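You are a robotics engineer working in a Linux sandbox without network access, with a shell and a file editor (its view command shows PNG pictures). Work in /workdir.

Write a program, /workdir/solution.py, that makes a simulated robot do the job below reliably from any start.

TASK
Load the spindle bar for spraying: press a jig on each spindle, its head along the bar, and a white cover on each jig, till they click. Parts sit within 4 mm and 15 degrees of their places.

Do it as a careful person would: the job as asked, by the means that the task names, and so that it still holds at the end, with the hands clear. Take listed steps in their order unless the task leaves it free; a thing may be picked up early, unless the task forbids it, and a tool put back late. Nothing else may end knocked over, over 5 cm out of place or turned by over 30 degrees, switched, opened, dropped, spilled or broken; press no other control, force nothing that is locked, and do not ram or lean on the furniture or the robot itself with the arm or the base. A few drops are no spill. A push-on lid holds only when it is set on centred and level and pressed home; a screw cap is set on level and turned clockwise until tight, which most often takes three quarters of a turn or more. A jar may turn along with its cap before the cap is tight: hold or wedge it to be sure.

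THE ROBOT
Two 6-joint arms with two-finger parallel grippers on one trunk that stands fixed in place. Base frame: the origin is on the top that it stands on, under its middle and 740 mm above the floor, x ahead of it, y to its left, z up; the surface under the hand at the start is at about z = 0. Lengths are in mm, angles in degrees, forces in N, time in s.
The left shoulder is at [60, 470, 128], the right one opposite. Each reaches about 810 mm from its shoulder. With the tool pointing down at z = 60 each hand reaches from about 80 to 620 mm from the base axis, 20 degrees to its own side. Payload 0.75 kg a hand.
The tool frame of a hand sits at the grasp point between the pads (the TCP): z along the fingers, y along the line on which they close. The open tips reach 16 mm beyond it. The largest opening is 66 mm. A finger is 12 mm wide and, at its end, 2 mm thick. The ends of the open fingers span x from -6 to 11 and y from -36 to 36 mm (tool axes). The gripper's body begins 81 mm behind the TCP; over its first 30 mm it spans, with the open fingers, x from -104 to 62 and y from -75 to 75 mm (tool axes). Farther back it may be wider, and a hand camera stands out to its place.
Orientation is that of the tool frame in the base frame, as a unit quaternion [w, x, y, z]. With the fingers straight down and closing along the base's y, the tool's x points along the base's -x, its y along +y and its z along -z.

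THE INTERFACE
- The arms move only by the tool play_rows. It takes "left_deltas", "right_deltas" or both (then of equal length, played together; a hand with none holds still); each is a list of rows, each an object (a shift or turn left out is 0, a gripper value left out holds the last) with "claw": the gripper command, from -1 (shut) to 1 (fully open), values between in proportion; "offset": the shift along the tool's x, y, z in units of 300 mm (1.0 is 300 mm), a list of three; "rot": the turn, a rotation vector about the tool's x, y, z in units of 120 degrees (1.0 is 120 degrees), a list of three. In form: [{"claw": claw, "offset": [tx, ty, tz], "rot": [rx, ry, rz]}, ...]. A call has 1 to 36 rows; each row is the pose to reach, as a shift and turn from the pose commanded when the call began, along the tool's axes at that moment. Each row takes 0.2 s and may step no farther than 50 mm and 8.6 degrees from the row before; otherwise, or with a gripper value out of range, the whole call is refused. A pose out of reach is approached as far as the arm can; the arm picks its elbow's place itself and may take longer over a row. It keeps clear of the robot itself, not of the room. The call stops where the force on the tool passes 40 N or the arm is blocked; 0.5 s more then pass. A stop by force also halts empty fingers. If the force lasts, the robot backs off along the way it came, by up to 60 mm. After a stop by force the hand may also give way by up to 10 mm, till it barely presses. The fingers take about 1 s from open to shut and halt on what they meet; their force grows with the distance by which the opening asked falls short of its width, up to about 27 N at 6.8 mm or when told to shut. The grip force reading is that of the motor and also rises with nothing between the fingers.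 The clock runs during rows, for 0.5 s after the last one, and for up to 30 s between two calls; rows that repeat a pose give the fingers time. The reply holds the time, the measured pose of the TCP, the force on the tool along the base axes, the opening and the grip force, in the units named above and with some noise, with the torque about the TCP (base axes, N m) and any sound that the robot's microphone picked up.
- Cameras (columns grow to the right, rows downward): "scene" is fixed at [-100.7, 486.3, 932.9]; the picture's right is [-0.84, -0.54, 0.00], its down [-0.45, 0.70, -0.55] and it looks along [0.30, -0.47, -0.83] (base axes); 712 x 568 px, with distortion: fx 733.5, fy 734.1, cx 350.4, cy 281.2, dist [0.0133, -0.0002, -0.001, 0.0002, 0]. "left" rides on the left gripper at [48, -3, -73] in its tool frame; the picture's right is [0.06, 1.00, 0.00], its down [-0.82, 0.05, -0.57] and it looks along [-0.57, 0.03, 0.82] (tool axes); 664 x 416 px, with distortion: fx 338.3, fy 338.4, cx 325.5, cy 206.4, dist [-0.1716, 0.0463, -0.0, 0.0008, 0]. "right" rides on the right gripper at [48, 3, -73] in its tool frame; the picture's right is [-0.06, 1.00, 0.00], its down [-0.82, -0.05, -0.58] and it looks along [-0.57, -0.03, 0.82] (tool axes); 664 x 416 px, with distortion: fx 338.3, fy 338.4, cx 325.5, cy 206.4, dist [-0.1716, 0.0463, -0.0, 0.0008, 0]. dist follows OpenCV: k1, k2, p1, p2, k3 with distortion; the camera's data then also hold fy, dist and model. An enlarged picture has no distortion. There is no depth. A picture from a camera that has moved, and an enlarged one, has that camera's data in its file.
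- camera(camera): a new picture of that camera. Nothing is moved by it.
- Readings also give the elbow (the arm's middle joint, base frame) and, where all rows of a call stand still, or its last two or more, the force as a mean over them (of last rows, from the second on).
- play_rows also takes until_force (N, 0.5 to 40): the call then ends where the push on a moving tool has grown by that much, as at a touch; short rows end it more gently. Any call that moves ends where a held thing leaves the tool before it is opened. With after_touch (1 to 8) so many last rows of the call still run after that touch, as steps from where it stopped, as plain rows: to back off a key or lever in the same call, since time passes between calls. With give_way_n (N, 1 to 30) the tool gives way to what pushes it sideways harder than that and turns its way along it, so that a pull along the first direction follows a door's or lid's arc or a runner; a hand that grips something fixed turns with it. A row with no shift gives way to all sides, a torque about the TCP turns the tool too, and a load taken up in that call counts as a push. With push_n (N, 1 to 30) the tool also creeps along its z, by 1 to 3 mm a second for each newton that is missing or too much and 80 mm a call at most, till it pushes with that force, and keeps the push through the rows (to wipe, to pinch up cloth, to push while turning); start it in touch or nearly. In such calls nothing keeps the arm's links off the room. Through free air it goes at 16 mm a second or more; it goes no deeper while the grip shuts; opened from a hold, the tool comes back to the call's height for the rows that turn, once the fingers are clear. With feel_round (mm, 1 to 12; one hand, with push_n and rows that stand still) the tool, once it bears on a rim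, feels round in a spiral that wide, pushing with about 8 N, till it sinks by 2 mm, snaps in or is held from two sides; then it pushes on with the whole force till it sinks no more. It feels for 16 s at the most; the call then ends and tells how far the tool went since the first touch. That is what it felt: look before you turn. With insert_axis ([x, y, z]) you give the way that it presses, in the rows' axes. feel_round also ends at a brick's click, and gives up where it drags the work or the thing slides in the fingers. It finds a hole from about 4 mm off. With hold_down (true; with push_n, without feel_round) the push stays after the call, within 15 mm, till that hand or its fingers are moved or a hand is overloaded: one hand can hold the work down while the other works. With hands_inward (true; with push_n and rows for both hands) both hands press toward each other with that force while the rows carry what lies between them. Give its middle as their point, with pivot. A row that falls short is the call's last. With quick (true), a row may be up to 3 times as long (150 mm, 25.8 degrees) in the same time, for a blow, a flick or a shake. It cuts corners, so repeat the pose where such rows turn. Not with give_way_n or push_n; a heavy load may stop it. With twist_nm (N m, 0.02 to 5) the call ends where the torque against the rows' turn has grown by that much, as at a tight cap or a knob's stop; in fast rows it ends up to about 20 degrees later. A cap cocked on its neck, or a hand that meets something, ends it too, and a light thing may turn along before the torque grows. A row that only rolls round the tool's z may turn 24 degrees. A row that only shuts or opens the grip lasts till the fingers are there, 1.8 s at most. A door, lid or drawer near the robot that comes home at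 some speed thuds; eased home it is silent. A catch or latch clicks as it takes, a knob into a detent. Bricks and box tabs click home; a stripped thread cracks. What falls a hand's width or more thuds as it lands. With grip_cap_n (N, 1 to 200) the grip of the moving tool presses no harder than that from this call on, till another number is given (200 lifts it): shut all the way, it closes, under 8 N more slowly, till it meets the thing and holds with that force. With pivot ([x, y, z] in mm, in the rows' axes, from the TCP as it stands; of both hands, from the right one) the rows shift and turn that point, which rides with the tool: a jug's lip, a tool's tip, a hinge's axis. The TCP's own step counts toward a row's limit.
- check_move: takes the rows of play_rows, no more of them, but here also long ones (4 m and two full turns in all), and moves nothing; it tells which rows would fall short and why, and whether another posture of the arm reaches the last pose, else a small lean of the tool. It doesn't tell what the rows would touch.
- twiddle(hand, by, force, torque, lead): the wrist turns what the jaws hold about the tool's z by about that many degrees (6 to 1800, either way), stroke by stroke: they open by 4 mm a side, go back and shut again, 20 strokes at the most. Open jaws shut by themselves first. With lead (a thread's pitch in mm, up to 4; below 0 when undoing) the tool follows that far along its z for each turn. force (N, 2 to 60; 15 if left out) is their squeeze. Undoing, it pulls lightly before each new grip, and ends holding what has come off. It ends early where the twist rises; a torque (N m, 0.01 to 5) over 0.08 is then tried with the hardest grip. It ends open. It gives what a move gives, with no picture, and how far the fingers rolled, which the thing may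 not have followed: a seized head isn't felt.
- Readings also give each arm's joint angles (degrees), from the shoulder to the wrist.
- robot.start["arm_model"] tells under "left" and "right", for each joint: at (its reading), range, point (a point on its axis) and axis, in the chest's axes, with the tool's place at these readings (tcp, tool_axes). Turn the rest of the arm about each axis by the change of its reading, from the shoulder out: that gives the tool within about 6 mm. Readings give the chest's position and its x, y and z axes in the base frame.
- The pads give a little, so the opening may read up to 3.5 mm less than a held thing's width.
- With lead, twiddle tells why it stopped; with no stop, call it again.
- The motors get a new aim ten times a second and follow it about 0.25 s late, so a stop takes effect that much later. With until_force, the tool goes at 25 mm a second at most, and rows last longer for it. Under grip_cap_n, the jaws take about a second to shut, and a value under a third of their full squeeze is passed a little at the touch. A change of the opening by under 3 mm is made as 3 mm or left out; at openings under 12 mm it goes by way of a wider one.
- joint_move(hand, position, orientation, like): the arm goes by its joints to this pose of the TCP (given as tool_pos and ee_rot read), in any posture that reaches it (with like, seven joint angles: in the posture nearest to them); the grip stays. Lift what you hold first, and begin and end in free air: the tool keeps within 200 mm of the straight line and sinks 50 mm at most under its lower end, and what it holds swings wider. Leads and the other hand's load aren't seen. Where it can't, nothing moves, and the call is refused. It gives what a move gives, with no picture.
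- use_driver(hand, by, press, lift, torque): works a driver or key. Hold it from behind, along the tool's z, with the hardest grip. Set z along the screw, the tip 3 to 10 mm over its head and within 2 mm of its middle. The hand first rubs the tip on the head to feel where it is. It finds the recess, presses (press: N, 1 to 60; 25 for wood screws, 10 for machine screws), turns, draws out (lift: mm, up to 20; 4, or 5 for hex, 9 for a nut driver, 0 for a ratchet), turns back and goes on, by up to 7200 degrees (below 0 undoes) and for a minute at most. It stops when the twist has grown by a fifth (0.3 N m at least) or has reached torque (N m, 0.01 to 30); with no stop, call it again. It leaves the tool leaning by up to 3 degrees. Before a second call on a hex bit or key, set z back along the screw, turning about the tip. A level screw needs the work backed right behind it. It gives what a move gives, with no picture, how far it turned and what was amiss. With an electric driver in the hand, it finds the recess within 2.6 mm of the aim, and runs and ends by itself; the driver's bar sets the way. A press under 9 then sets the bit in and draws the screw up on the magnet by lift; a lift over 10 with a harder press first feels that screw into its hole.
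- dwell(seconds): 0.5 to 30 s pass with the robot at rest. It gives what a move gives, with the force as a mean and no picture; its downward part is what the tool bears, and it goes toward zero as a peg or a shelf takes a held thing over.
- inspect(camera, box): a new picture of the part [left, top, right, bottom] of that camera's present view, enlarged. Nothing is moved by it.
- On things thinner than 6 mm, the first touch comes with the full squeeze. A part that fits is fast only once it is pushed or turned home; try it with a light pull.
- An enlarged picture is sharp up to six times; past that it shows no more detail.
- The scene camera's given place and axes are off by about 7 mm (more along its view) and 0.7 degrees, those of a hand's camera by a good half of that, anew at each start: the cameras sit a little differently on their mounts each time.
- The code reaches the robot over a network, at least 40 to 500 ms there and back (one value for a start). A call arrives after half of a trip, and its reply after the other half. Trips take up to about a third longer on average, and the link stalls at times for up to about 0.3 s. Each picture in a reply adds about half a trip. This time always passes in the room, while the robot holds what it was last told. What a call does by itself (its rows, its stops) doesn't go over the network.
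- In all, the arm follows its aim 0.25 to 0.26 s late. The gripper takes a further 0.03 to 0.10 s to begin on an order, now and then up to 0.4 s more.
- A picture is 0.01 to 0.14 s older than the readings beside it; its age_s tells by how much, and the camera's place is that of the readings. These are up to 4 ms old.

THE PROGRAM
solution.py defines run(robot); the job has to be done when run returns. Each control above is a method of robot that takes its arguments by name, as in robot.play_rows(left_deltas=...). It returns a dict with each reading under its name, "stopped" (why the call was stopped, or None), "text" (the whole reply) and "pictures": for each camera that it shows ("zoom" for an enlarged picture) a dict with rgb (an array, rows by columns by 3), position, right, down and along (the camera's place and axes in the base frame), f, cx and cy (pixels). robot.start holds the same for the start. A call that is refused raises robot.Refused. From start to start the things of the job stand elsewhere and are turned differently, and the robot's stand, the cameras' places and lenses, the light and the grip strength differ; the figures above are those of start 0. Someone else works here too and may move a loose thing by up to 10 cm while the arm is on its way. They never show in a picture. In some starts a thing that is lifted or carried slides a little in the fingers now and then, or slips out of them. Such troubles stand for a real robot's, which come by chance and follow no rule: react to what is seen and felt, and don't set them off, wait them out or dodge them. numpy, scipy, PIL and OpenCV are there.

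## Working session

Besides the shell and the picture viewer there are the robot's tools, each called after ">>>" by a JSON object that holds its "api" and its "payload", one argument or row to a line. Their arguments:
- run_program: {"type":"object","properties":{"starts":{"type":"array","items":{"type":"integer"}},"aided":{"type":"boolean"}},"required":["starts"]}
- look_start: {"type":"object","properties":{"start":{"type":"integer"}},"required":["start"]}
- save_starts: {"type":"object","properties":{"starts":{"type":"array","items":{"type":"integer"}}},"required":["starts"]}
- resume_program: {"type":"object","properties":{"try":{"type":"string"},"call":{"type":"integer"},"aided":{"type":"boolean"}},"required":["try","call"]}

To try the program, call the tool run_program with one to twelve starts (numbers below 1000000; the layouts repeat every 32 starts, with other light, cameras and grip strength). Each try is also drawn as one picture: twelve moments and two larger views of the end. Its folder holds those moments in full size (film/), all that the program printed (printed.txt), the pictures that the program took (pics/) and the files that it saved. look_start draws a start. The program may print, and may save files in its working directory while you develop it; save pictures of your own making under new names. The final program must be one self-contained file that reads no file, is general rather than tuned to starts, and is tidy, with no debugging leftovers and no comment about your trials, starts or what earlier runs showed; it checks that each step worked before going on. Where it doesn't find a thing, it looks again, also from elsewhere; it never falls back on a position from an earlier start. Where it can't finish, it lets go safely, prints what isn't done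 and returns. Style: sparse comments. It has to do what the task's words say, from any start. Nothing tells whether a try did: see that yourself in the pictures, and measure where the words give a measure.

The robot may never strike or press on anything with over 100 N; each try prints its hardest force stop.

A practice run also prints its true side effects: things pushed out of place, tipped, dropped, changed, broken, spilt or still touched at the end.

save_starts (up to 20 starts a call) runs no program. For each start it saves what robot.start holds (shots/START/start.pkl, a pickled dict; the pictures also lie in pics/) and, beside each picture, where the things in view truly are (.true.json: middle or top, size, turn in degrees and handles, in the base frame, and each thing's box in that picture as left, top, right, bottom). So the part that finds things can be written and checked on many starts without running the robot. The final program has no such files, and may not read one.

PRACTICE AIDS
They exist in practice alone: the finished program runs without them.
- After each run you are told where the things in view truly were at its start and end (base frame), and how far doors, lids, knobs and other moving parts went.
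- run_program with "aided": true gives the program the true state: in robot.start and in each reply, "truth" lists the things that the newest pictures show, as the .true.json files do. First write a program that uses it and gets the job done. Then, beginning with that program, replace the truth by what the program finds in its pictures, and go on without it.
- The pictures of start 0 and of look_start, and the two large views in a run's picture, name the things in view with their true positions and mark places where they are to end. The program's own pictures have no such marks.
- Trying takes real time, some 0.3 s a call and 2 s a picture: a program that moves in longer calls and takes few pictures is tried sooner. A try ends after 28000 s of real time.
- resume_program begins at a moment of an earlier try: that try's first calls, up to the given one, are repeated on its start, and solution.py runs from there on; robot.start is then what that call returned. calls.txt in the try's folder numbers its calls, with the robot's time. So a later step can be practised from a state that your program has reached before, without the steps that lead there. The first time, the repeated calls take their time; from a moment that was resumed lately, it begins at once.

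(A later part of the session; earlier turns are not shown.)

```bash
cd /workdir && cat src/d_fit.py; cat lg.sh; cat build.py; cat exp/base.py; cat exp/e4.py
```

```text
# ---------------------------------------------------------------- finding things

GREEN, ORANGE, GREY, DARK, WHITE, PALE = range(6)


def ramp(value, zero, one):
    return np.clip((value - zero) / (one - zero), 0, 1)


def colour_classes(view):
    """How much each pixel belongs to each colour; the table's green is the reference."""
    rgb = cv2.GaussianBlur(view.rgb.astype(np.float32), (0, 0), 0.7)
    red, green, blue = np.moveaxis(rgb, 2, 0)
    chroma = (red - green) / (red + green + 16)
    table = (chroma < -0.24) & (green > blue) & (view.free > 0)
    level, tint = (float(np.median(a[table])) for a in (green, chroma)) if table.sum() > 3000 else (120, -0.31)
    light = rgb.mean(2) / level
    greens, oranges = ramp(chroma, -0.11, -0.2), ramp(chroma, 0.03, 0.13)
    neutral = 1 - greens - oranges
    darks, whites = neutral * ramp(light, 0.8, 0.55), neutral * ramp(light, 1.2, 1.5)
    pale = ramp(chroma, tint + 0.02, tint + 0.08) * ramp(chroma, -0.06, -0.13) * ramp(light, 0.7, 0.85)
    return np.dstack([greens, oranges, neutral - darks - whites, darks, whites, pale])


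class Volume:
    """For each cell of a box, the mean colour classes that the views see through it."""

    def __init__(self, views, low, high, cell=3.0):
        self.low, self.cell = np.array(low, float), cell
        nx, ny, nz = self.size = np.ceil((np.array(high) - self.low) / cell).astype(int) + 1
        total = np.zeros((2, nz, nx, ny, 4), np.float32)
        for view in views:
            free = view.free.astype(np.float32)[..., None]
            layers = np.split(np.dstack([colour_classes(view) * free, free, free]), 2, axis=2)
            K = np.array([[view.model.f, 0, view.model.centre[0]], [0, view.model.f, view.model.centre[1]], [0, 0, 1]])
            P = K @ (view.from_base @ shift(self.low))[:3] * [cell, cell, cell, 1]
            depth = P[2, 0] * np.arange(nx)[:, None] + P[2, 1] * np.arange(ny) + P[2, 3]
            for k in range(nz):
                H = np.c_[P[:, 1], P[:, 0], P[:, 3] + k * P[:, 2]]
                ahead = depth + k * P[2, 2]
                weight = ((ahead > 40) / (ahead ** 2 + 250 ** 2) * 250 ** 2).astype(np.float32)[..., None]
                for half, layer in zip(total, layers):
                    half[k] += weight * cv2.warpPerspective(layer, H, (ny, nx), flags=cv2.INTER_LINEAR | cv2.WARP_INVERSE_MAP)
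        self.seen = np.moveaxis(total[1, ..., 3], 0, 2).copy()
        self.colours = [np.moveaxis(total[k // 4, ..., k % 4], 0, 2) / (self.seen + 0.1) for k in range(6)]

    def centres(self, index):
        return self.low + self.cell * index

    def erase(self, colour, near):
        """Takes a colour out of the cells for which near(points) holds."""
        index = np.argwhere(self.colours[colour] > 0.15)
        self.colours[colour][tuple(index[near(self.centres(index))].T)] = 0

    def search(self, template, seeds, rotations, count):
        """The best distinct poses of a template, a list of (points, weights by colour)."""
        pad = int(max(norm(points, axis=1).max() for points, _ in template) / self.cell) + 2
        reach = np.array([pad, pad, pad if len(rotations) > len(YAWS) else 16])
        low, high = seeds.min(0) - reach, seeds.max(0) + reach + 1
        crop = tuple(slice(max(a, 0), b) for a, b in zip(low, high))
        margins = np.c_[np.maximum(-low, 0), np.maximum(high - self.size, 0)]
        strides = np.array([(high - low)[1] * (high - low)[2], (high - low)[2], 1])
        origins = ((seeds - low) @ strides).astype(np.int32)
        score = np.zeros((len(rotations), len(seeds)), np.float32)
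        for points, weights in template:
            field = np.pad(sum(w * self.colours[colour][crop] for colour, w in weights.items()), margins, "edge").ravel()
            offsets = (np.rint(points @ rotations.swapaxes(1, 2) / self.cell) @ strides).astype(np.int32)
            for row, offset in zip(score, offsets):
                row += field[offset[:, None] + origins].mean(0)
        sample_size = min(4000, score.size - 1)
        rotation, seed = np.nonzero(score >= np.partition(score.ravel(), -sample_size)[-sample_size])
        order = np.argsort(-score[rotation, seed])
        poses, found = pose(rotations[rotation[order]], self.centres(seeds[seed[order]])), []
        while len(poses) and len(found) < count:
            found.append(poses[0])
            moved, turned = gap(poses, poses[0])
            poses = poses[moved / 14 + turned / 40 > 1]
        return found


def outline(shape, T, view, limit=220):
    """Points of a shape's outline that a view shows, with the outward directions there."""
    ray = shape.edge_at - apply(inv(T), view.eye)
    normal = np.cross(ray, shape.edge_along)
    a, b = (np.einsum("ij,ij->i", normal, side) for side in (shape.side_a, shape.side_b))
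    pick = np.flatnonzero(a * b > 0)
    pick = pick[view.shows(view.project(apply(T, shape.edge_at[pick])))]
    length = np.cumsum(norm(normal[pick], axis=1) / norm(ray[pick], axis=1))
    if len(pick):
        pick = pick[np.unique(length // max(2.0, length[-1] / limit), return_index=True)[1]]
    at, ray, normal = shape.edge_at[pick], unit(ray[pick]), -np.sign(a[pick, None]) * unit(normal[pick])
    outer = np.ones(len(at), bool)
    if shape.field is not None:
        keep = ~shape.hides(at + 1.5 * normal, -ray)
        at, ray, normal = at[keep], ray[keep], normal[keep]
        outer = ~shape.hides(at + 1.5 * normal, ray)
    return apply(T, at), normal @ T[:3, :3].T, np.cross(ray, normal) @ T[:3, :3].T, outer


def edge_profiles(shape, T, view, reach):
    """Colour profiles across a shape's outline in a view."""
    at, normal, along, outer = outline(shape, T, view)
    pixels = view.project(at)
    tangent = unit(view.project(at + along) - pixels)
    across = tangent[:, ::-1] * [1, -1]
    scale = np.sum((view.project(at + normal) - pixels) * across, 1)
    across, scale = across * np.sign(scale)[:, None], np.abs(scale) + 1e-6
    step = np.maximum(0.7, reach * scale / 9)
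    line = pixels[:, None] + (step[:, None] * np.arange(-11, 12))[..., None] * across[:, None]
    profile = sum(sample(view.rgb, line + k * tangent[:, None]).astype(np.float32) for k in (-1, 0, 1)) / 3
    return at, normal, outer, scale, step, profile, view.shows(line)


def edge_candidates(profile, shown, solid):
    """Where along each profile there are edges, and how sure each one is."""
    rise = norm(profile[:, 2:] - profile[:, :-2], axis=2) / (profile[:, 1:-1].mean(2) + 60)
    before, here, after = rise[:, :-2], rise[:, 1:-1], rise[:, 2:]
    place = np.arange(-9, 10) + 0.5 * (after - before) / np.maximum(2 * here - before - after, 1e-6)
    sure = here ** 2 / (here ** 2 + 0.1 ** 2) * (here >= before) * (here > after) * shown[:, :-4] * shown[:, 4:]
    if solid:
        red, green = profile[:, :-4, 0], profile[:, :-4, 1]
        sure = sure * ramp((red - green) / (red + green + 16), -0.26, -0.17)
    return place, sure


LOOSE, CLOSE, UPRIGHT = (20, 20, 20, 15, 15, 15), (4, 4, 4, 3, 3, 3), (0.3, 0.3, 5, 10, 10, 3)
LIKELY, SURE = 0.34, 0.42       # scores of a fit


def fit(shape, T, views, spread=LOOSE, reaches=(7, 4, 2.5), solid=True):
    """Moves a shape until its outline lies on the pictures' edges. Returns the pose and the share that does.

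    spread tells how far the first guess may be off: turns about, and shifts along, the shape's own axes.
    """
    if not views:
        return T, 0.0
    middle, start = shift(shape.centre), T
    stiffness = np.diag(np.array(spread, float) ** -2)
    for reach in reaches:
        at, normal, outer, scale, step, profile, shown = (
            np.concatenate(column) for column in zip(*(edge_profiles(shape, T, view, reach) for view in views)))
        if outer.sum() < 15:
            return T, 0.0
        place, sure = edge_candidates(profile, shown, solid)
        place = place * (step / scale)[:, None]
        arm, normal = apply(inv(T @ middle), at), normal @ T[:3, :3]
        J = np.c_[np.radians(np.cross(arm, normal)), normal]
        so_far = inv(start @ middle) @ T @ middle
        so_far = np.r_[rotvec(so_far[:3, :3]), so_far[:3, 3]]
        noise = (0.7 / scale) ** 2 + 0.5 ** 2
        x, rows = np.zeros(6), np.arange(len(at))
        for width in reach * np.array([0.55, 0.45, 0.35, 0.28, 0.2, 0.15]):
            miss = place - (J @ x)[:, None]
            likely = sure * np.exp(-0.5 * miss ** 2 / (noise + width ** 2)[:, None])
            best = likely.argmax(1)
            weight = likely[rows, best] * np.where(outer, 0.25, 0.1) / (noise + 0.3 * width ** 2)
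            x += np.linalg.solve(J.T @ (J * weight[:, None]) + stiffness,
                                 J.T @ (weight * miss[rows, best]) - stiffness @ (so_far + x))
        T = T @ middle @ pose(rot(x[:3]), x[3:]) @ inv(middle)
    agree = (sure * np.exp(-0.5 * (place - (J @ x)[:, None]) ** 2 / (1.5 * noise)[:, None])).max(1)
    return T, float(np.average(agree, weights=np.where(outer, 1, 0.3) * np.minimum(scale, 1.5)))


def best_views(shape, T, views, count=8):
    points = apply(T, shape.points[::len(shape.points) // 60])
    merit = [view.shows(view.project(points)).mean() ** 2 / np.median(norm(points - view.eye, axis=1)) for view in views]
    return [views[k] for k in np.argsort(merit)[::-1][:count] if merit[k] > 0.1 * max(merit)]


def rim(x, y, z):
    return refine(box_sides((-x, x), (-y, y), (z, z)), max(x, y) / 6)[0]


def all_rotations(directions=240, rolls=16):
    k = np.arange(directions) + 0.5
    tilts = spin(2, 137.508 * k) @ spin(1, np.degrees(np.arccos(1 - 2 * k / directions)))
    return (tilts[:, None] @ spin(2, np.arange(rolls) * 360 / rolls)).reshape(-1, 3, 3)


ROTATIONS, YAWS = all_rotations(), spin(2, np.arange(0, 360, 2))

BAR.template = [(grid(np.linspace(-268, 268, 15), [-18, 0, 18], [16]), {GREY: 1, PALE: -1}),
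                (rim(283, 33, 16), {GREY: -1}), (grid(PINS, [0], [24, 36]), {DARK: 1})]
RACK.template = [(rim(128, 14, 30), {WHITE: 1}), (rim(142, 27, 30), {WHITE: -1}), (grid(HOLES, [0], [30]), {DARK: 0.5})]
TRAY.template = [(rim(82, 60, 7), {PALE: 1}), (rim(95, 73, 7), {PALE: -1})]
LEAFLET.template = [(grid(np.linspace(-203, 203, 15), [-7, -30], [3]), {WHITE: 1, GREEN: -0.5}),
                    (grid(np.linspace(-203, 203, 15), [6], [0]), {WHITE: -1, GREEN: 0.5}),
                    (grid([-204, 204], [-6, -12], [0]), {GREEN: -0.5}), (grid([-217, 217], [-4, -10], [0]), {GREEN: 0.5})]

# A part's template is centred on its anchor, a point that shows its colour from all sides.
JIG.colour, JIG.anchor, JIG.halo, JIG.flatness = ORANGE, np.array([0, 4.7, 55]), 8, 0.02
JIG.template = [(grid([0], [0], [3, 9, 15, 21, 27]), {DARK: 1, GREY: 0.4}),
                (np.array([(0, 0, 42), (0, 2.5, 48), (0, 4.7, 55), (0, 7, 62), (0, 9, 69)]), {ORANGE: 1}),
                (grid([-27, -14, 14, 27], [9], [72]), {ORANGE: 0.6, GREY: 0.2}),
                (grid([-28, -14, 14, 28], [-6, 7], [84, 95]), {ORANGE: 0.8, GREY: 0.8}),
                (np.vstack([grid([-13, 13], [3], [45, 58]), grid([-26, 26], [8], [60]), grid([-40, 40], [4], [75, 90])]), {ORANGE: -1})]
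JIG.twins = pose(spin(2, [0, 180]))
COVER.colour, COVER.anchor, COVER.halo, COVER.flatness = WHITE, np.zeros(3), 13, 0.05
COVER.template = [(np.vstack([grid([-30, -15, 0, 15, 30], [-11, 11], [-9, 6]), grid([-30, -15, 0, 15, 30], [0], [13])]), {WHITE: 1, GREY: 0.5, GREEN: -1}),
                  (np.vstack([grid([-24, 0, 24], [-20, 20], [0]), grid([-24, 0, 24], [0], [-22, 22]), grid([-43, 43], [-6, 6], [0])]), {WHITE: -1})]
COVER.twins = pose(spin(0, [0, 90, 180, 270]))


def find_fixture(shape, volume, colour, height, rises=(0,), rotations=YAWS[:90], where=None):
    """The pose of a thing that stands on the table and shows this colour above its origin."""
    floor = int(round(-volume.low[2] / volume.cell))
    layer = ndimage.uniform_filter(volume.colours[colour][:, :, floor + int(height / volume.cell)], 5)
    if where is not None:
        layer = layer * where(volume.centres(grid(*map(range, layer.shape), [floor]))).reshape(layer.shape)
    cells = np.argwhere(layer >= max(0.35 * layer.max(), np.quantile(layer, 0.8)))
    seeds = np.vstack([np.c_[cells, np.full(len(cells), floor + rise)] for rise in rises])
    return volume.search(shape.template, seeds, rotations, 1)[0]


def nearest_rest(shape, T):
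    return max(shape.rests[:, 1], key=lambda rest: rest[2, :3] @ T[2, :3])


def flatten(shape, T):
    """The nearest pose in which the part lies flat, with the spread that is left to it."""
    centre = apply(T, shape.centre)
    rest = nearest_rest(shape, T)
    up = T[:3, :3] @ rest[2, :3]
    R = rot(unit(np.cross(up, UP)) * angle_between(up, UP)) @ T[:3, :3]
    level = np.abs(rest[2, :3]) > 0.9
    return pose(R, centre - R @ shape.centre), np.r_[np.where(level, 20, 0.7), np.full(3, 10)]


def refit(shape, T, views, loyalty=0.04):
    """Fits a part near T and in its look-alike poses. Lying flat is preferred, and T's own way up by loyalty."""
    found = []
    for twin, bonus in zip(shape.twins, (loyalty, 0, 0, 0)):
        loose, score = fit(shape, T @ twin, views)
        flat, spread = flatten(shape, loose)
        flat, flat_score = fit(shape, flat, views, spread)
        found += [(score + bonus, loose, score), (flat_score + bonus + shape.flatness, flat, flat_score)]
    return max(found, key=lambda option: option[0])[1:]


def best_fit(shape, guesses, views, spread=LOOSE, count=10):
    near = best_views(shape, guesses[0], views, count)
    return max((fit(shape, guess, near, spread) for guess in guesses), key=lambda found: found[1])


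def overlap(shape, A, B):
    return np.mean(shape.distance(apply(inv(A) @ B, shape.points)) < 2.5)


def find_parts(shape, volume, views, wanted, found=()):
    """Poses and scores of loose parts, found one colour blob after the other."""
    found = list(found)
    template = [(points - shape.anchor, weights) for points, weights in shape.template]
    for _ in range(2 * (wanted - len(found)) + 6):
        blobs = ndimage.uniform_filter(volume.colours[shape.colour], 3)
        peak = np.array(np.unravel_index(blobs.argmax(), blobs.shape))
        if blobs.max() < 0.3 or sum(score > SURE for _, score in found) >= wanted:
            break
        seeds = np.argwhere(blobs > 0.5 * blobs.max())
        seeds = seeds[norm(seeds - peak, axis=1) < 45 / volume.cell]
        seeds = seeds[np.argsort(-blobs[tuple(seeds.T)])[:1200:2]]
        guesses = [T @ shift(-shape.anchor) for T in volume.search(template, seeds, ROTATIONS, 10)]
        T = best_fit(shape, guesses, views, count=8)[0]
        T, score = refit(shape, T, best_views(shape, T, views, 10), 0)
        rivals = [other for other in found if overlap(shape, T, other[0]) > (0.3 if score > SURE else 0.15)]
        if score > LIKELY and all(score > other[1] + 0.02 for other in rivals):
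            found = [other for other in found if all(other is not rival for rival in rivals)] + [(T, score)]
            volume.erase(shape.colour, lambda points: shape.distance(apply(inv(T), points)) < shape.halo)
        else:
            volume.erase(shape.colour, lambda points: norm(points - volume.centres(peak), axis=1) < 25)
    return sorted(found, key=lambda part: -part[1])[:wanted]
#!/bin/bash
# lg.sh RUN START pattern-to-drop
cut -c1-${W:-175} runs/$(printf %03d $1)_start$2/log.txt | grep -v -E "^   F|^  spindle|${3:-zzzz}"
import sys,glob,re
final='--final' in sys.argv; files=[a for a in sys.argv[1:] if not a.startswith('--')]
parts=[open(f).read() for f in sorted(glob.glob('/workdir/src/[a-y]_*.py'))]
if final: parts=[''.join(l for l in p.splitlines(True) if not l.rstrip().endswith('#dev')) for p in parts]
parts+=[open(f).read() for f in files]
open('/workdir/solution.py','w').write(''.join(parts))
print(sum(p.count('\n') for p in parts),'lines')

import pickle,glob,time
np.set_printoptions(precision=1,suppress=True,linewidth=200)
OUT=open('log.txt','w')
def log(*a): print(*a,file=OUT,flush=True)
def cached_job(robot):
    job=Job(robot); scene=job.scene
    c=min((pickle.load(open(f,'rb')) for f in glob.glob('/workdir/cache/*.pkl')),key=lambda c:norm(np.array(c['key'])-robot.start['left_tool_pos']))
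    scene.bar,scene.rack,scene.tray,scene.leaflet=c['fix']; scene.parts=[Part(JIG if j else COVER,T,sc) for (j,T),sc in zip(c['parts'],c['scores'])]
    for p in scene.parts: p.lay()
    for a in job.arms:
        a.model.level=c['level']; a.model.set_errors(c['errors'][a.side]); a.go(PARK)
    return job
def gname(T): return f"tip{np.round(apply(T,FINGER_TIP)).astype(int)} a{np.round(T[:3,2],1)} x{np.round(T[:3,0],1)}"
SHOTS=[]; DATA=[]
def shot(view,items,rad=None,tag=''):
    shape,T=items[0]; size=400
    c=view.project(apply(T,shape.centre) if rad is None else T[:3,3]); d=norm(view.eye-apply(T,shape.centre)); r=(rad or shape.radius*1.2)*view.model.f/d; k=size/(2*r)
    M=np.array([[k,0,size/2-k*c[0]],[0,k,size/2-k*c[1]]])
    im=cv2.warpAffine(np.ascontiguousarray(view.rgb[...,::-1]),M,(size,size),flags=cv2.INTER_CUBIC)
    for sh,TT in items:
        at,n,al,outer=outline(sh,TT,view,400)
        for p,o in zip(view.project(at)@M[:,:2].T+M[:,2],outer): cv2.circle(im,(int(p[0]*16),int(p[1]*16)),10,(0,255,255) if o else (255,255,0),-1,cv2.LINE_AA,4)
    addshot(im,tag); OUT.write(f'[{len(SHOTS)-1}]')
def addshot(im,tag):
    cv2.putText(im,f'{len(SHOTS)} {tag}',(4,18),0,.55,(0,0,255),2); SHOTS.append(im)
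    cv2.imwrite(f'shot{len(SHOTS)-1:03d}.jpg',im); SHOTS[-1]=None
def scenezoom(robot,X,rad=70,tag=''):
    p=robot.start['pictures']['scene']; l=apply(inv(camera_pose(p)),X); u=p['cx']+p['f']*l[0]/l[2]; v=p['cy']+p['f']*l[1]/l[2]; r=rad*p['f']/l[2]
    z=robot.inspect(camera='scene',box=[int(max(0,u-r)),int(max(0,v-r)),int(u+r),int(v+r)])['pictures']['zoom']['rgb']
    addshot(cv2.resize(np.ascontiguousarray(z[...,::-1]),(400,400),interpolation=cv2.INTER_AREA),tag)
def diff(A,B):
    D=inv(A)@B; return np.r_[D[:3,3],rotvec(D[:3,:3])]
def extra(a):
    return [l for l in a.reply['text'].split('\n') if not l.startswith(('left_','right_','chest','left joints','right joints'))]

def state(arm,goal,tag): log('  ',tag,diff(goal,arm.tool@arm.held[1]),'F',arm.force)

_mount=Job.mount; _skipped=set()
def mount(self,move):
    arm,part=move.arm,move.part
    if part.shape in _skipped: return _mount(self,move)
    _skipped.add(part.shape); T=self.thread(move); arm.heard.clear(); arm.glide(raised(T,7),learn=False); log('SKIP PUSH')
    arm.held, part.pose, part.pin = None, move.goal, move.pin
    arm.grip(arm.opening+12); arm.reach(arm.tool @ shift(0, 0, -STANDOFF), learn=False); self.check_seat(arm,part)
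Job.mount=mount
```

```bash
cd /workdir && W=190 ./lg.sh 19 5 '^   above|^   in |^   down|^   pushed|^ target|^ in hand|^ seat' | head -130; cat runs/019_start5/printed.txt | tail -30; ls runs/019_start5 | head -20
```

```text
SURVEY 26 j[315, 159, 15]0.70 j[111, 243, 30]0.66 j[229, -39, 9]0.65 j[153, 249, 9]0.64 j[354, 304, 9]0.63 j[171, 169, 9]0.59 c[322, -3, 12]0.89 c[33, -210, 12]0.87 c[338, -150, 12]0.86 c[17
MOVE left jig [315.2 159.2  14.9] 4 4.6 tip[-2  6 23] a[-0.2  0.9 -0.5] x[ 0.1 -0.4 -0.9] 24.0 51.9
 examine 2 [ 0.3 -2.1  0.5 -2.1 -0.7  1. ] [-0.  -1.3  0.1 -0.6  0.  -0.1] 0.7
[0][1] grasp [ 0.7  0.2  0.7 -0.1 -0.1 -0.1] [ 1.2 -0.4  1.3] opening 11.2 12 [ 0.4  0.1  1.2 -0.1 -0.2 -0. ] [ 1.5 -0.8  3.6]
[2] in hand [-0.3  0.7 -0.   0.2  0.2  0.2] 0.82 0.82 11.2
[3] in hand [-0.   0.2 -0.   0.1  0.   0.1] 0.84 0.84 11.2
[4] target [-0.  0. -0.] 0.0
SKIP PUSH
[5]PRESS left jig 4 tip[  0   0 100] a[-0.  0. -1.] x[-0. -1. -0.]
   !! left ['heard: snap'] None 175.8
[6]MOVE left jig [229.1 -38.8   9. ] 5 4.0 tip[ 0 -2 25] a[ 0.  -0.8 -0.6] x[ 0.   0.6 -0.8] 24.0 178.4
 examine 2 [ 0.2 -0.8  0.7 -0.3 -0.2 -0.1] [ 0.  -0.4 -0.  -1.1  0.2  0.3] 0.69
[7][8] grasp [-0.3 -0.6  0.6  0.  -0.1  0.2] [-2.4  6.6  0.9] opening 10.6 12 [ 0.4 -0.2  0.8  0.1  0.   0.1] [-0.9  5.2  1.3]
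[9] in hand [ 0.1  0.5  0.2  1.  -0.2 -0.5] 0.95 0.95 10.6
[10] in hand [-0.   0.6  0.2  0.7  0.   0.1] 0.92 0.92 10.6
[11] target [-0.  0. -0.] 0.0
   !! left ['heard: snap'] None 222.2
[12]MOVE right cover [322.1  -3.1  12.1] (array([ 320., -320.]), array([0. , 0.4, 0.9])) 14.0 tip[-13   1   1] a[ 0.5 -0.8 -0.3] x[0.9 0.5 0.2] 44.5 95.5
 examine 2 [ 0.8 -1.1 -0.4  0.1 -0.2  0.2] [-0.   0.3 -0.5 -0.1 -0.  -0. ] 0.02
[13][14]TROUBLE Lost a cover isn't where it was
SURVEY 25 j40.56 j50.59 j[111, 243, 30]0.63 j[354, 304, 9]0.63 j[171, 169, 9]0.62 j[153, 248, 9]0.61 c[322, 27, 12]0.88 c[173, -316, 12]0.86 c[33, -210, 12]0.86 c[338, -150, 12]0.85 c[111, 5
MOVE left cover [321.9  27.1  12.1] (array([320., 400.]), array([ 0. , -0.4,  0.9])) 16.9 tip[12  0  0] a[ 0.3  0.9 -0.3] x[-1.   0.2 -0.1] 39.5 316.0
 examine 2 [ 0.2 -0.4  0.6 -0.  -0.   0.4] [-1.  -0.3  0.2 -0.8 -0.1 -0.3] 0.95
[15][16] grasp [ 0.4  0.  -0.   0.   0.  -0. ] [ 6.  -7.2 -1.4] opening 33.6 32.5 [ 0.5 -0.1 -0.6  0.   0.  -0. ] [ 5.6 -7.1  1.1]
[17] in hand [-0.3 -0.1  0.1  0.  -0.2 -0.4] 0.86 0.86 33.6
[18] down [ 0.6 -0.1 -0.6 -0.1  0.4 -0.1] [1.7 0.5 4.9] 2.0 0.2
MOVE left jig [110.8 243.4  30.1] 3 3.1 tip[ 0  6 23] a[ 0.   0.9 -0.5] x[-0.  -0.5 -0.9] 24.0 441.9
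 examine 2 [-0.4 -0.7  2.2 -1.6 -0.2  0.4] [ 0.3  0.4  0.1 -0.1 -0.4  0.8] 0.77
[19][20] grasp [ 0.2  0.3 -0.8 -0.1  0.1 -0. ] [-1.8 -3.  -3.3] opening 10.6 12 [ 1.4 -0.  -0.9 -0.4  0.2  0.2] [-2.4 -3.1  0.5]
[21] in hand [-0.   0.4 -0.1 -0.  -0.  -0. ] 0.84 0.84 10.6
[22] in hand [ 0.   0.1  0.  -0.  -0.   0.1] 0.85 0.85 10.6
[23] target [ 0.5  0.6 -0.2] 0.84
   !! left ['heard: snap'] None 495.2
[24]MOVE right cover [ 337.5 -150.4   12.1] (array([ 321.7, -178.2]), array([ 0., -1.,  0.])) 21.0 tip[  0 -12  -3] a[-0.  1. -0.] x[ 0.9  0.  -0.4] 12.0 357.1
 examine 2 [-0.3  0.9  0.4  0.2 -0.1  0. ] [ 0.1  0.5  0.1  0.1 -0.   0.5] 0.95
[25][26]  drag [ 0.4 -1.1  6.3] [-2.6 -3.7 15.3]
  drag [1.2 4.1 5.4] [3.7 4.6 3.2]
  drag [ 1.4 -0.7  0.1] [ 0.4  0.7 -2.2]
MOVE left jig [152.8 248.4   9. ] 2 1.5 tip[ 0 -3 25] a[ 0.  -1.  -0.3] x[ 0.   0.3 -1. ] 24.0 510.0
 examine 2 [-0.1 -0.6 -0.2 -0.3  0.3  0.1] [ 0.  -1.8 -0.  -1.3 -0.   0.2] 0.77
[27][28] grasp [-0.  -0.7 -0.   0.   0.   0.4] [-0.7 -0.7 -3.3] opening 10.6 12 [-0.  -0.9 -0.3  0.1  0.   0.4] [ 0.1 -0.5 -0.1]
  leave [0.3 0.3 0.9] 1.5
[29] in hand [ 0.3 -0.7 -2.2  1.8 -0.6  0.4] 0.67 0.67 10.6
[30] in hand [ 0.   1.5 -4.1 -1.3  0.1 -0.4] 0.81 0.81 10.6
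[31] target [ 0.  0. -0.] 0.0
   !! left ['heard: snap'] None 575.4
[32]MOVE right cover [ 321.5 -178.1   12.1] (array([ 360., -320.]), array([ 0. , -0.4,  0.9])) 15.7 tip[ 0  1 -1] a[ 0.   0.9 -0.3] x[-1.  0. -0.] 39.5 536.1
 examine 2 [  1.  -15.4  11.1  -0.3   0.5  -0.4] [-0.3  0.2 -0.  -0.8  0.3  0.5] 0.32
[33][34]TROUBLE Lost a cover isn't where it was
SURVEY 26 j40.55 j50.56 j30.59 j20.66 j[354, 304, 9]0.62 j[171, 169, 9]0.59 c[173, -315, 12]0.87 c[33, -210, 12]0.85 c[331, -160, 12]0.84 c[111, 51, 12]0.80 c[90, -71, 12]0.78 c[318, 400, 16
MOVE right cover [ 331.1 -160.2   12.1] (array([ 323.3, -146.4]), array([ 0., -1.,  0.])) 23.6 tip[  0 -12  -3] a[-0.  1. -0.] x[1.  0.  0.1] 12.0 703.2
 examine 2 [ 0.1  0.5  0.5 -0.  -0.3 -0.2] [0.1 0.5 0.4 0.8 0.3 0. ] 0.84
[35][36]  drag [0.2 0.6 5.9] [-2.9 -3.  16. ]
  drag [ 9.4 -5.3  4.9] [-2.5 -8.7  8.3]
  drag [ 1.9 -0.4  1.1] [ 0.4  0.3 -3.1]
MOVE right cover [ 323.1 -146.4   12.1] (array([ 320., -320.]), array([ 0. , -0.4,  0.9])) 18.6 tip[0 0 0] a[-0.3  0.9 -0.3] x[-1.  -0.2  0.1] 39.5 747.0
 examine 2 [10.8 -0.7 -0.4 -0.9  3.3 -0.2] [ 0.5  0.8  0.8  0.2 -0.8  1.4] 0.33
[37][38]TROUBLE Lost a cover isn't where it was
SURVEY 26 j40.54 j50.59 j30.61 j20.65 j[354, 304, 9]0.61 j[171, 169, 9]0.61 c[331, -159, 12]0.86 c[173, -315, 12]0.85 c[33, -210, 12]0.85 c[112, 51, 12]0.80 c[90, -71, 12]0.79 c[318, 400, 16
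MOVE right cover [ 331.1 -158.6   12.1] (array([ 323.2, -144.7]), array([ 0., -1.,  0.])) 25.7 tip[  0 -12  -3] a[-0.  1. -0.] x[1.  0.  0.1] 12.0 862.9
 examine 2 [-0.2  0.4  0.6  0.1 -0.4 -1.2] [ 0.2  0.   0.2 -0.2  0.4  0.1] 0.9
[39][40]  drag [1.6 0.7 4.8] [-1.2 -2.9 16.1]
  drag [ 9.8 -4.6  4.7] [-2.4 -9.   9.2]
  drag [1.2 0.5 0.6] [ 0.6 -0.8 -3. ]
MOVE right cover [ 323.1 -144.7   12.1] (array([ 320., -320.]), array([ 0. , -0.4,  0.9])) 25.5 tip[12  0  0] a[-0.3  0.9 -0.3] x[-1.  -0.2  0.1] 39.5 903.5
 examine 2 [  7.3 -12.1   8.5   0.2  -8.    1.2] [-2.6 -2.5  1.8  2.8  2.7  1.2] 0.6
[41][42]MOVE right cover [ 332.5 -150.    26.8] (array([ 360., -360.]), array([ 0. , -0.4,  0.9])) 17.5 tip[12  0  0] a[-0.3  0.9 -0.3] x[ 1.   0.2 -0.1] 44.5 920.4
 examine 2 [ 5.9  5.6  2.4 87.7  3.5 -5.8] [ 0.4 -0.3  0.5  2.6  0.   0.2] 0.53
[43][44]MOVE right cover [ 335.  -156.2   21.6] (array([ 320., -320.]), array([0. , 0.4, 0.9])) 14.4 tip[ 0  0 -2] a[ 0.  0. -1.] x[1. 0. 0.] 36.2 937.4
 examine 2 [ -0.7  -3.6 -10.  -93.5  -0.4   0.2] [ 0.6 -1.1 -0.2 -2.2  0.3 -1.3] 0.87
[45][46]MOVE right cover [ 331.7 -155.7   12.6] (array([331.8, -95.8]), array([ 0., -1., -0.])) 31.5 tip[  8 -14  -1] a[0.1 0.9 0.4] x[-0.4  0.4 -0.8] 12.0 946.6
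 examine 2 [-0.4  1.8 -0.1  2.8 -0.2  1.5] [ 0.2  0.5  0.4  0.6  0.3 -0.6] 0.94
[47][48]  drag [-1.9  1.7  6.9] [-6.4 -3.8 19.3]
  drag [6.7 0.6 7.7] [-0.5 -2.5  9.1]
  drag [1.1 1.2 0.3] [ 2.2  1.3 -2.6]
MOVE right cover [331.7 -95.7  12.6] (array([331.8, -79.8]), array([ 0., -1.,  0.])) 33.8 tip[  1 -14   2] a[-0.   0.9  0.3] x[ 0.1  0.3 -0.9] 12.0 973.8
 examine 2 [-3.1  6.9 10.  -0.8  0.9  0.6] [-1.   0.5  0.4 -1.1 -0.4 -0.2] 0.24
[49][50]TROUBLE Lost a cover isn't where it was
SURVEY 26 j40.57 j50.59 j30.59 j20.68 j[354, 304, 9]0.62 j[171, 169, 9]0.62 c[173, -315, 12]0.86 c[33, -210, 12]0.86 c[331, -142, 12]0.83 c[112, 51, 12]0.82 c[90, -71, 12]0.80 c[318, 399, 16
MOVE right cover [ 331.4 -141.9   12.1] (array([ 323.5, -155.8]), array([-0., -1.,  0.])) 24.4 tip[  0 -12  -3] a[0. 1. 0.] x[ 0.1  0.  -1. ] 12.0 1081.2
 examine 2 [ 0.2  0.6  0.5  0.3  0.1 -0. ] [-0.   1.   0.5  0.1 -0.1  0.2] 0.94
[51][52]  drag [0.5 0.7 6.3] [-2.4 -2.5 17.3]
  drag [0.8 4.  5.2] [3.9 5.8 2.5]
  drag [-0.5  1.2  0. ] [-0.5 -0.1 -2.9]
MOVE right cover [ 323.4 -155.8   12.1] (array([ 280., -320.]), array([ 0. , -0.4,  0.9])) 19.7 tip[0 0 0] a[-0.3  0.9 -0.3] x[ 1.   0.2 -0.1] 39.5 1121.4
 examine 2 [-9.3  0.4  4.3 -0.4  0.3 -0.4] [-0.1  0.4  0.1 -0.1  0.2  0.1] 0.94
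[53][54]MOVE right cover [ 329.  -147.    11.4] (array([ 329.1, -207.1]), array([ 0., -1., -0.])) 30.2 tip[  0 -12  -3] a[-0.  1.  0.] x[1.  0.  0.1] 12.0 1135.2
 examine 2 [ 0.  -0.4 -0.1  0.1 -0.4 -0.1] [ 0.2  0.3  0.4  0.3  0.4 -0.4] 0.9
[55][56]  drag [0.1 0.1 5.5] [-1.9 -3.  11.9]
  drag [-2.3  7.   7.6] [0.7 3.9 6.9]
  drag [-0.1  1.1  0.6] [ 0.4  0.8 -2.8]
MOVE right cover [ 329.  -207.    11.4] (array([ 329.1, -267.1]), array([ 0., -1.,  0.])) 26.9 tip[  1 -12  -3] a[-0.  1. -0.] x[ 0.6  0.  -0.8] 12.0 1154.2
 examine 2 [ -8.  -15.3 -12.2  89.3   9.4  -8.4] [-0.2 -1.3 -0.   2.5  0.  -1.1] 0.25
[57][58]TROUBLE Lost a cover isn't where it was
SURVEY 26 j40.59 j50.60 j30.61 j20.65 j[354, 304, 9]0.62 j[171, 169, 9]0.61 c[33, -210, 12]0.84 c[173, -316, 12]0.84 c[329, -161, 12]0.82 c[90, -71, 12]0.81 c[111, 51, 12]0.80 c[318, 399, 16
MOVE right cover [ 328.5 -160.8   12.1] (array([ 328.7, -220.9]), array([-0.,  1.,  0.])) 26.9 tip[ 0 12 -1] a[ 0. -1. -0.] x[-0.6 -0.  -0.8] 12.0 1259.3
 examine 2 [-0.4 -1.2  0.4 -0.1 -0.1 -0.2] [-0.  -0.2  0.1 -0.2  0.   0.2] 0.94
[59][60]  drag [0.6 0.2 6.2] [-4.4 -3.4 16.4]
  drag [1.  5.4 7.1] [3.3 3.3 8.3]
  drag [-0.2  0.7 -0.5] [ 1.1  0.3 -3. ]
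MOVE right cover [ 328.5 -220.8   12.1] (array([ 328.7, -280.9]), array([-0.,  1.,  0.])) 20.3 tip[ 0 12 -1] a[ 0. -1. -0.] x[-0.6  0.  -0.8] 12.0 1293.1
 examine 2 [ 12.7  13.4 -13.  -89.2  -8.4  -8.3] [ 0.2  0.8  0.4 -0.4 -0.2 -0.4] 0.29
[61][62]TROUBLE Lost a cover isn't where it was
SURVEY 26 j40.56 j50.56 j30.61 j20.62 j[354, 304, 9]0.61 j[171, 169, 9]0.61 c[33, -210, 12]0.88 c[328, -170, 12]0.88 c[173, -315, 12]0.87 c[90, -71, 12]0.81 c[111, 51, 12]0.80 c[318, 400, 16
MOVE right cover [ 327.9 -169.6   12.1] (array([ 328.1, -109.6]), array([ 0., -1.,  0.])) 27.1 tip[  0 -12  -3] a[-0.  1. -0.] x[-0.2  0.   1. ] 12.0 1399.3
 examine 2 [-0.1  0.6  0.5 -0.1 -0.  -0. ] [-0.1  0.4 -0.1  0.1  0.1  0.8] 0.93
[63][64]  drag [-0.2 -0.2  5.7] [-1.8 -1.6 15.1]
  drag [3.7 2.4 5.1] [-0.9 -2.8  4.8]
  drag [1.1 2.6 1.3] [ 0.5  0.6 -2.5]
MOVE right cover [ 327.9 -109.6   12.1] (array([328.1, -93.6]), array([-0., -1.,  0.])) 30.3 tip[  0 -14   2] a[0.1 0.9 0.3] x[-0.3  0.3 -0.9] 12.0 1442.0
 examine 2 [ 4.8  1.2 11.5 -0.1 -3.6 -0.7] [ 0.1  0.2  0.4  0.6 -0.2 -0.3] 0.23
[65][66]TROUBLE Lost a cover isn't where it was
SURVEY 26 j40.57 j50.60 j30.59 j20.70 j[354, 304, 9]0.65 j[171, 169, 9]0.61 c[173, -315, 12]0.88 c[331, -157, 12]0.87 c[33, -210, 12]0.85 c[318, 400, 16]0.80 c[111, 51, 12]0.78 c[90, -71, 12
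MOVE right cover [ 330.7 -156.8   12.1] (array([ 322.9, -143. ]), array([-0.,  1.,  0.])) 24.2 tip[ 0 12 -1] a[ 0. -1. -0.] x[-1.  -0.   0.2] 12.0 1553.1
 examine 2 [ 0.1 -0.7  0.3  0.   0.3 -0.1] [-0.2  0.   0.3 -0.2 -0.4 -0.3] 0.9
[67][68]  drag [-0.   0.9  5.6] [-1.7 -2.5 15.9]
  drag [ 8.2 -4.3  4.9] [-2.8 -7.8  9.3]
  drag [-1.2  0.2  1.3] [ 0.4  0.3 -3.1]
MOVE right cover [ 322.7 -142.9   12.1] (array([ 280., -320.]), array([0. , 0.4, 0.9])) 19.7 tip[-12   0   0] a[ 0.3 -0.9 -0.3] x[-1.  -0.2 -0.1] 44.5 1588.6
 examine 2 [ -10.7   19.8   15.  -179.6   -0.3   -7.1] [-0.6 -1.  -0.8  2.8 -0.6  2.4] 0.37
[69][70]TROUBLE Lost a cover isn't where it was
SURVEY 25 j40.56 j50.59 j30.62 j20.65 j[171, 169, 9]0.64 j[354, 304, 9]0.62 c[33, -210, 12]0.86 c[173, -315, 12]0.86 c[89, -71, 12]0.84 c[111, 51, 12]0.83 c[331, -155, 12]0.83 c[318, 399, 16
MOVE right cover [ 330.9 -154.7   12.1] (array([ 331. , -214.8]), array([ 0., -1.,  0.])) 29.2 tip[  0 -12  -3] a[-0.  1. -0.] x[1.  0.  0.2] 12.0 1694.0
 examine 2 [-0.1  0.7  0.6  0.  -0.2 -0.1] [0.2 0.2 0.1 0.2 0.1 1. ] 0.84
[71][72]  drag [ 0.7 -0.6  5.7] [-2.5 -3.4 16. ]
  drag [-0.8  1.7  3.6] [3.1 0.7 2.7]
  drag [-0.4  1.1  1.1] [ 0.1  0.5 -2.3]
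MOVE right cover [ 330.9 -214.7   12.1] (array([ 331. , -274.8]), array([-0., -1.,  0.])) 21.3 tip[ -2 -12  -3] a[ 0.  1. -0.] x[ 0.7 -0.  -0.8] 12.0 1730.1
 examine 2 [ -1.5   2.3  12.9  -0.3 -11.4  -1. ] [ 0.6 -0.1 -0.1 -0.4  0.1  0.1] 0.19
[73][74]TROUBLE Lost a cover isn't where it was
  File "<frozen runpy>", line 203, in _run_module_as_main
  File "<frozen runpy>", line 88, in _run_code
  File "solution.py", line 1846, in run
    job.work()
    ~~~~~~~~^^
  File "solution.py", line 1826, in work
    if self.step():
       ~~~~~~~~~^^
  File "solution.py", line 1794, in step
    self.survey()
    ~~~~~~~~~~~^^
  File "solution.py", line 1527, in survey
    views = self.tour(0 if first else 1)
  File "solution.py", line 1519, in tour
    arm.travel(q if arm.side == "left" else q * MIRROR, 66)
    ~~~~~~~~~~^^^^^^^^^^^^^^^^^^^^^^^^^^^^^^^^^^^^^^^^^^^^^
  File "solution.py", line 1094, in travel
    corners = room(goal) > 0 and clearance(self.model.tool(goal), widest, cloud) > -2 and self.route(self.q, goal, cloud, widest)
                                                                                          ~~~~~~~~~~^^^^^^^^^^^^^^^^^^^^^^^^^^^^^
  File "solution.py", line 1088, in route
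    return next((via + [goal] for via in options if self.is_free([start, *via, goal], cloud, opening)), None)
  File "solution.py", line 1088, in <genexpr>
    return next((via + [goal] for via in options if self.is_free([start, *via, goal], cloud, opening)), None)
                                                    ~~~~~~~~~~~~^^^^^^^^^^^^^^^^^^^^^^^^^^^^^^^^^^^^^
  File "solution.py", line 1062, in is_free
    counts = [int(np.abs(b - a) @ [0.7, 0.7, 0.6, 0.3, 0.3, 0.2] + 2) for a, b in zip(corners, corners[1:])]
              ~~~^^^^^^^^^^^^^^^^^^^^^^^^^^^^^^^^^^^^^^^^^^^^^^^^^^^^
ValueError: cannot convert float NaN to integer
calls.txt
film
film.png
log.txt
pics
printed.txt
shot000.jpg
shot001.jpg
shot002.jpg
shot003.jpg
shot004.jpg
shot005.jpg
shot006.jpg
shot007.jpg
shot008.jpg
shot009.jpg
shot010.jpg
shot011.jpg
shot012.jpg
shot013.jpg
```

```bash
cd /workdir && for s in 5 22 25; do grep -n -i "block" runs/019_start$s/calls.txt | head; grep -n -B4 -A3 "blocked" runs/019_start$s/log.txt | cut -c1-220; done
```

```text
502-  spindle 4 [-0.1  0.1 -0.6  0.3 -0.  -0.9] 0.57 [ 2.5  1.1 -7.4 14.4  0.8 -0.8] 0.34
503-  spindle 5 [-0.8 -0.3  4.6 -1.9  2.6 -4.1] 0.44 [-0.   0.4 -1.5  1.7  0.5 -1.3] 0.65
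504-SURVEY 26 j40.57 j50.65 j30.62 j20.66 j00.68 j10.63 c50.65 c[173, -315, 12]0.89 c[338, -119, 12]0.84 c[111, 51, 12]0.83 c[90, -71, 12]0.80 c[150, -155, 16]0.77
505-MOVE right cover [ 173.3 -315.4   12.1] (array([ 240., -320.]), array([ 0. , -0.4,  0.9])) 8.0 tip[ 0  1 -1] a[ 0.   0.9 -0.3] x[ 1. -0.  0.] 44.5 3485.3
506:   !! right [] stopped in row 25 (right hand): the arm was blocked (upper arm on something outside); the commanded pose is now the measured one 3511.1
507:TROUBLE Trouble stopped in row 25 (right hand): the arm was blocked (upper arm on something outside); the commanded pose is now the measured one
508-  spindle 0 [ 0.   0.3 -1.  -0.2  0.1 -0.5] 0.62 [-0.7 -0.6 -6.9 -1.4  0.3  0.7] 0.39
509-  spindle 1 [-0.1  0.4 -0.8 -0.2  0.  -0.4] 0.63 [ -1.3   0.6  -6.1 -11.1  -1.1   0.2] 0.47
510-  spindle 2 [ 0.1  0.  -0.7 -0.4 -0.   0.2] 0.65 [ -0.7   0.7  -5.8 -10.2  -0.5   0.3] 0.44
--
530-   down [ 0.9 -0.2 -0.1  0.2 -0.2 -0.1] F [ 7.4 -8.1 -1.6]
531-   pushed [ 1.  -0.3 -0.2  0.1 -0.1 -0.1] F [-1.1  1.7 -1.4]
532- seat True [ 1.   0.2  2.9 -0.3 -3.8  0. ] 0.78
533-[197]MOVE right cover [ 173.2 -315.2   12.1] (array([ 120., -240.]), array([0. , 0.4, 0.9])) 10.0 tip[ 0 -1 -1] a[ 0.  -0.9 -0.3] x[ 1.  0. -0.] 44.5 3608.7
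534:   !! right [] stopped in row 7 (right hand): the arm was blocked (upper arm on something outside); the commanded pose is now the measured one 3712.2
535:TROUBLE Trouble stopped in row 7 (right hand): the arm was blocked (upper arm on something outside); the commanded pose is now the measured one
536-  spindle 0 [ 0.1  0.2 -0.7 -0.2 -0.2 -0.2] 0.64 [  1.4   1.2  -5.4 -10.1   0.    0.2] 0.45
537-  spindle 1 [-0.3 -0.  -0.8 -0.4  0.  -0.5] 0.64 [-2.9  0.5 -7.  -9.8 -0.5 -0.7] 0.49
538-  spindle 2 [ 0.1  0.1 -1.  -0.4 -0.2  0.5] 0.64 [ -1.9   0.9  -5.9 -11.3  -0.2   0.1] 0.49
239-  drag [-0.6  0.5  1. ] [ 0.8  2.3 -2.8]
240-MOVE right cover [384.5 -24.6   9.8] (array([384.7, -40.6]), array([ 0., -1.,  0.])) 49.0 tip[  0 -14   2] a[-0.1  0.9  0.3] x[ 0.3  0.3 -0.9] 12.0 1526.9
241- examine 2 [  0.6   4.8   8.2 179.2   1.3   0.5] [ 0.  -0.7 -0.7 -0.  -0.4 -0.2] 0.49
242-[84][85]TROUBLE Lost a cover isn't where it was
243:   !! right [] stopped in row 8 (right hand): the arm was blocked (upper arm on something outside); the commanded pose is now the measured one 1622.8
244:TROUBLE Trouble stopped in row 8 (right hand): the arm was blocked (upper arm on something outside); the commanded pose is now the measured one
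245:   !! right [] stopped in row 6 (right hand): the arm was blocked (upper arm on something outside); the commanded pose is now the measured one 1625.4
246-  spindle 0 [0.2 0.7 0.5 0.4 0.2 1.8] 0.63 [ -1.7  -0.6  -5.9 -10.5  -1.    1.5] 0.43
247-  spindle 1 [-0.5  0.4  0.7 -0.   0.1  1.3] 0.7 [  0.8   0.3  -4.6 -12.5   1.5   0.5] 0.49
248-  spindle 2 [ 3.1 -2.9  4.5 -3.6 -2.5 -1.7] 0.22 [  0.6   1.9   0.3 -14.4  -5.3  -1. ] 0.22
--
343-  drag [-5.1  3.1 -3. ] [ 0.4  1.3 -2.3]
344-MOVE right cover [375.6 -28.9   9.8] (array([383.8, -42.8]), array([ 0., -1.,  0.])) 37.6 tip[ -2 -14   2] a[-0.2  0.9  0.3] x[ 0.5  0.3 -0.8] 12.0 2336.5
345- examine 2 [ 6.5  0.8 -9.  89.4  0.2  0.5] [-0.  -0.4  0.6 -0.9 -0.8 -1. ] 0.49
346-[137][138]TROUBLE Lost a cover isn't where it was
347:   !! right [] stopped in row 9 (right hand): the arm was blocked (upper arm on something outside); the commanded pose is now the measured one 2425.0
348:TROUBLE Trouble stopped in row 9 (right hand): the arm was blocked (upper arm on something outside); the commanded pose is now the measured one
349:   !! right [] stopped in row 7 (right hand): the arm was blocked (upper arm on something outside); the commanded pose is now the measured one 2427.8
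350-  spindle 0 [ 0.4  0.3  1.2 -0.4 -0.1  1.5] 0.64 [ 0.5  1.7 -3.3 -8.8  0.9  0.5] 0.46
351-  spindle 1 [-0.4 -0.   0.6  0.1  0.8  0.3] 0.63 [  0.5   1.   -3.5 -11.4  -0.6   1.4] 0.5
352-  spindle 2 [  -0.    -2.5   -2.4    1.8   -0.6 -178.8] 0.22 [-1.3 -2.7 -1.  12.5 -3.4 -1.8] 0.25
--
521-  drag [ 1.8 -0.3 -1.6] [-0.1  0.4 -3. ]
522-MOVE right cover [382.4 -23.7   9.8] (array([382.5, -39.7]), array([-0.,  1.,  0.])) 59.8 tip[ 2 13  3] a[ 0.2 -0.9  0.3] x[-0.5 -0.3 -0.8] 12.0 3771.8
523- examine 2 [   0.    -5.4   10.6 -179.3   -0.4    0.4] [ 0.7  0.  -0.1 -0.1 -0.3 -0.6] 0.45
524-[211][212]TROUBLE Lost a cover isn't where it was
525:   !! right [] stopped in row 6 (right hand): the arm was blocked (upper arm on something outside); the commanded pose is now the measured one 3862.0
526:TROUBLE Trouble stopped in row 6 (right hand): the arm was blocked (upper arm on something outside); the commanded pose is now the measured one
527:   !! right [] stopped in row 7 (right hand): the arm was blocked (upper arm on something outside); the commanded pose is now the measured one 3864.9
528-  spindle 0 [0.2 0.9 0.7 0.6 0.1 2.1] 0.64 [ -1.2   1.6  -2.8 -10.    2.   -0.6] 0.46
529-  spindle 1 [-0.   0.   0.8  0.   0.1  1.3] 0.68 [ 0.9  1.  -3.6 -9.8  0.   1. ] 0.49
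530-  spindle 2 [-1.8 -3.7  3.1 -2.8  0.3 -1.9] 0.19 [  2.5   3.8   3.2 -11.   -8.1  -1.3] 0.23
283-  drag [-0.3  0.  -2.4] [-0.3  0.5 -3.7]
284-MOVE right cover [ 380.1 -245.5   12.1] (array([ 280., -280.]), array([ 0. , -0.4,  0.9])) 13.6 tip[ 0  1 -1] a[ 0.   0.9 -0.3] x[ 1. -0.  0.] 44.5 1939.0
285- examine 2 [-2.1 -0.6  4.2  0.7  1.6  0.4] [-0.4 -0.4  0.1  0.  -0.5 -0.3] 0.13
286-[100][101]TROUBLE Lost a cover isn't where it was
287:   !! right [] stopped in row 8 (right hand): the arm was blocked (upper arm on something outside); the commanded pose is now the measured one 2064.8
288:TROUBLE Trouble stopped in row 8 (right hand): the arm was blocked (upper arm on something outside); the commanded pose is now the measured one
289:   !! right [] stopped in row 7 (right hand): the arm was blocked (upper arm on something outside); the commanded pose is now the measured one 2068.1
290-  spindle 0 [-1.   0.3  4.6 -0.3  1.6 -4.1] 0.4 [-0.1  0.3 -0.3  0.8  0.7  0.2] 0.7
291-  spindle 1 [-0.5 -0.3  7.4 -2.9  0.3  0.3] 0.38 [-0.4  0.6 -0.2  1.4  0.1  0.1] 0.66
292-  spindle 2 [-0.3 -0.  -0.  -0.2  0.1  0.7] 0.63 [ 2.5 -0.4 -5.7 -8.6  0.9  0.7] 0.42
```

```bash
cd /workdir && head -12 runs/019_start22/calls.txt | cut -c1-400; grep -n -E " 16(1[5-9]|2[0-9])\.[0-9]" runs/019_start22/calls.txt | cut -c1-400; ls runs/019_start22/ | grep -v shot; ls runs/019_start22/pics | wc -l
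```

```text
1 0.8 s joint_move
2 3.2 s play_rows
3 4.2 s play_rows
4 5.0 s joint_move
5 7.1 s play_rows
6 9.3 s play_rows
7 12.1 s play_rows
8 12.2 s camera
9 13.6 s play_rows
10 13.7 s camera
11 16.3 s play_rows
12 16.4 s camera
913:913 1616.8 s play_rows
914:914 1616.8 s camera
915:915 1619.1 s play_rows
916:916 1620.4 s play_rows
917:917 1620.4 s camera
918:918 1622.8 s play_rows
919:919 1623.6 s joint_move
920:920 1625.4 s play_rows
921:921 1626.2 s joint_move
922:922 1628.3 s play_rows
923:923 1629.3 s play_rows
calls.txt
film
film.png
log.txt
pics
printed.txt
solution.py
1592
```

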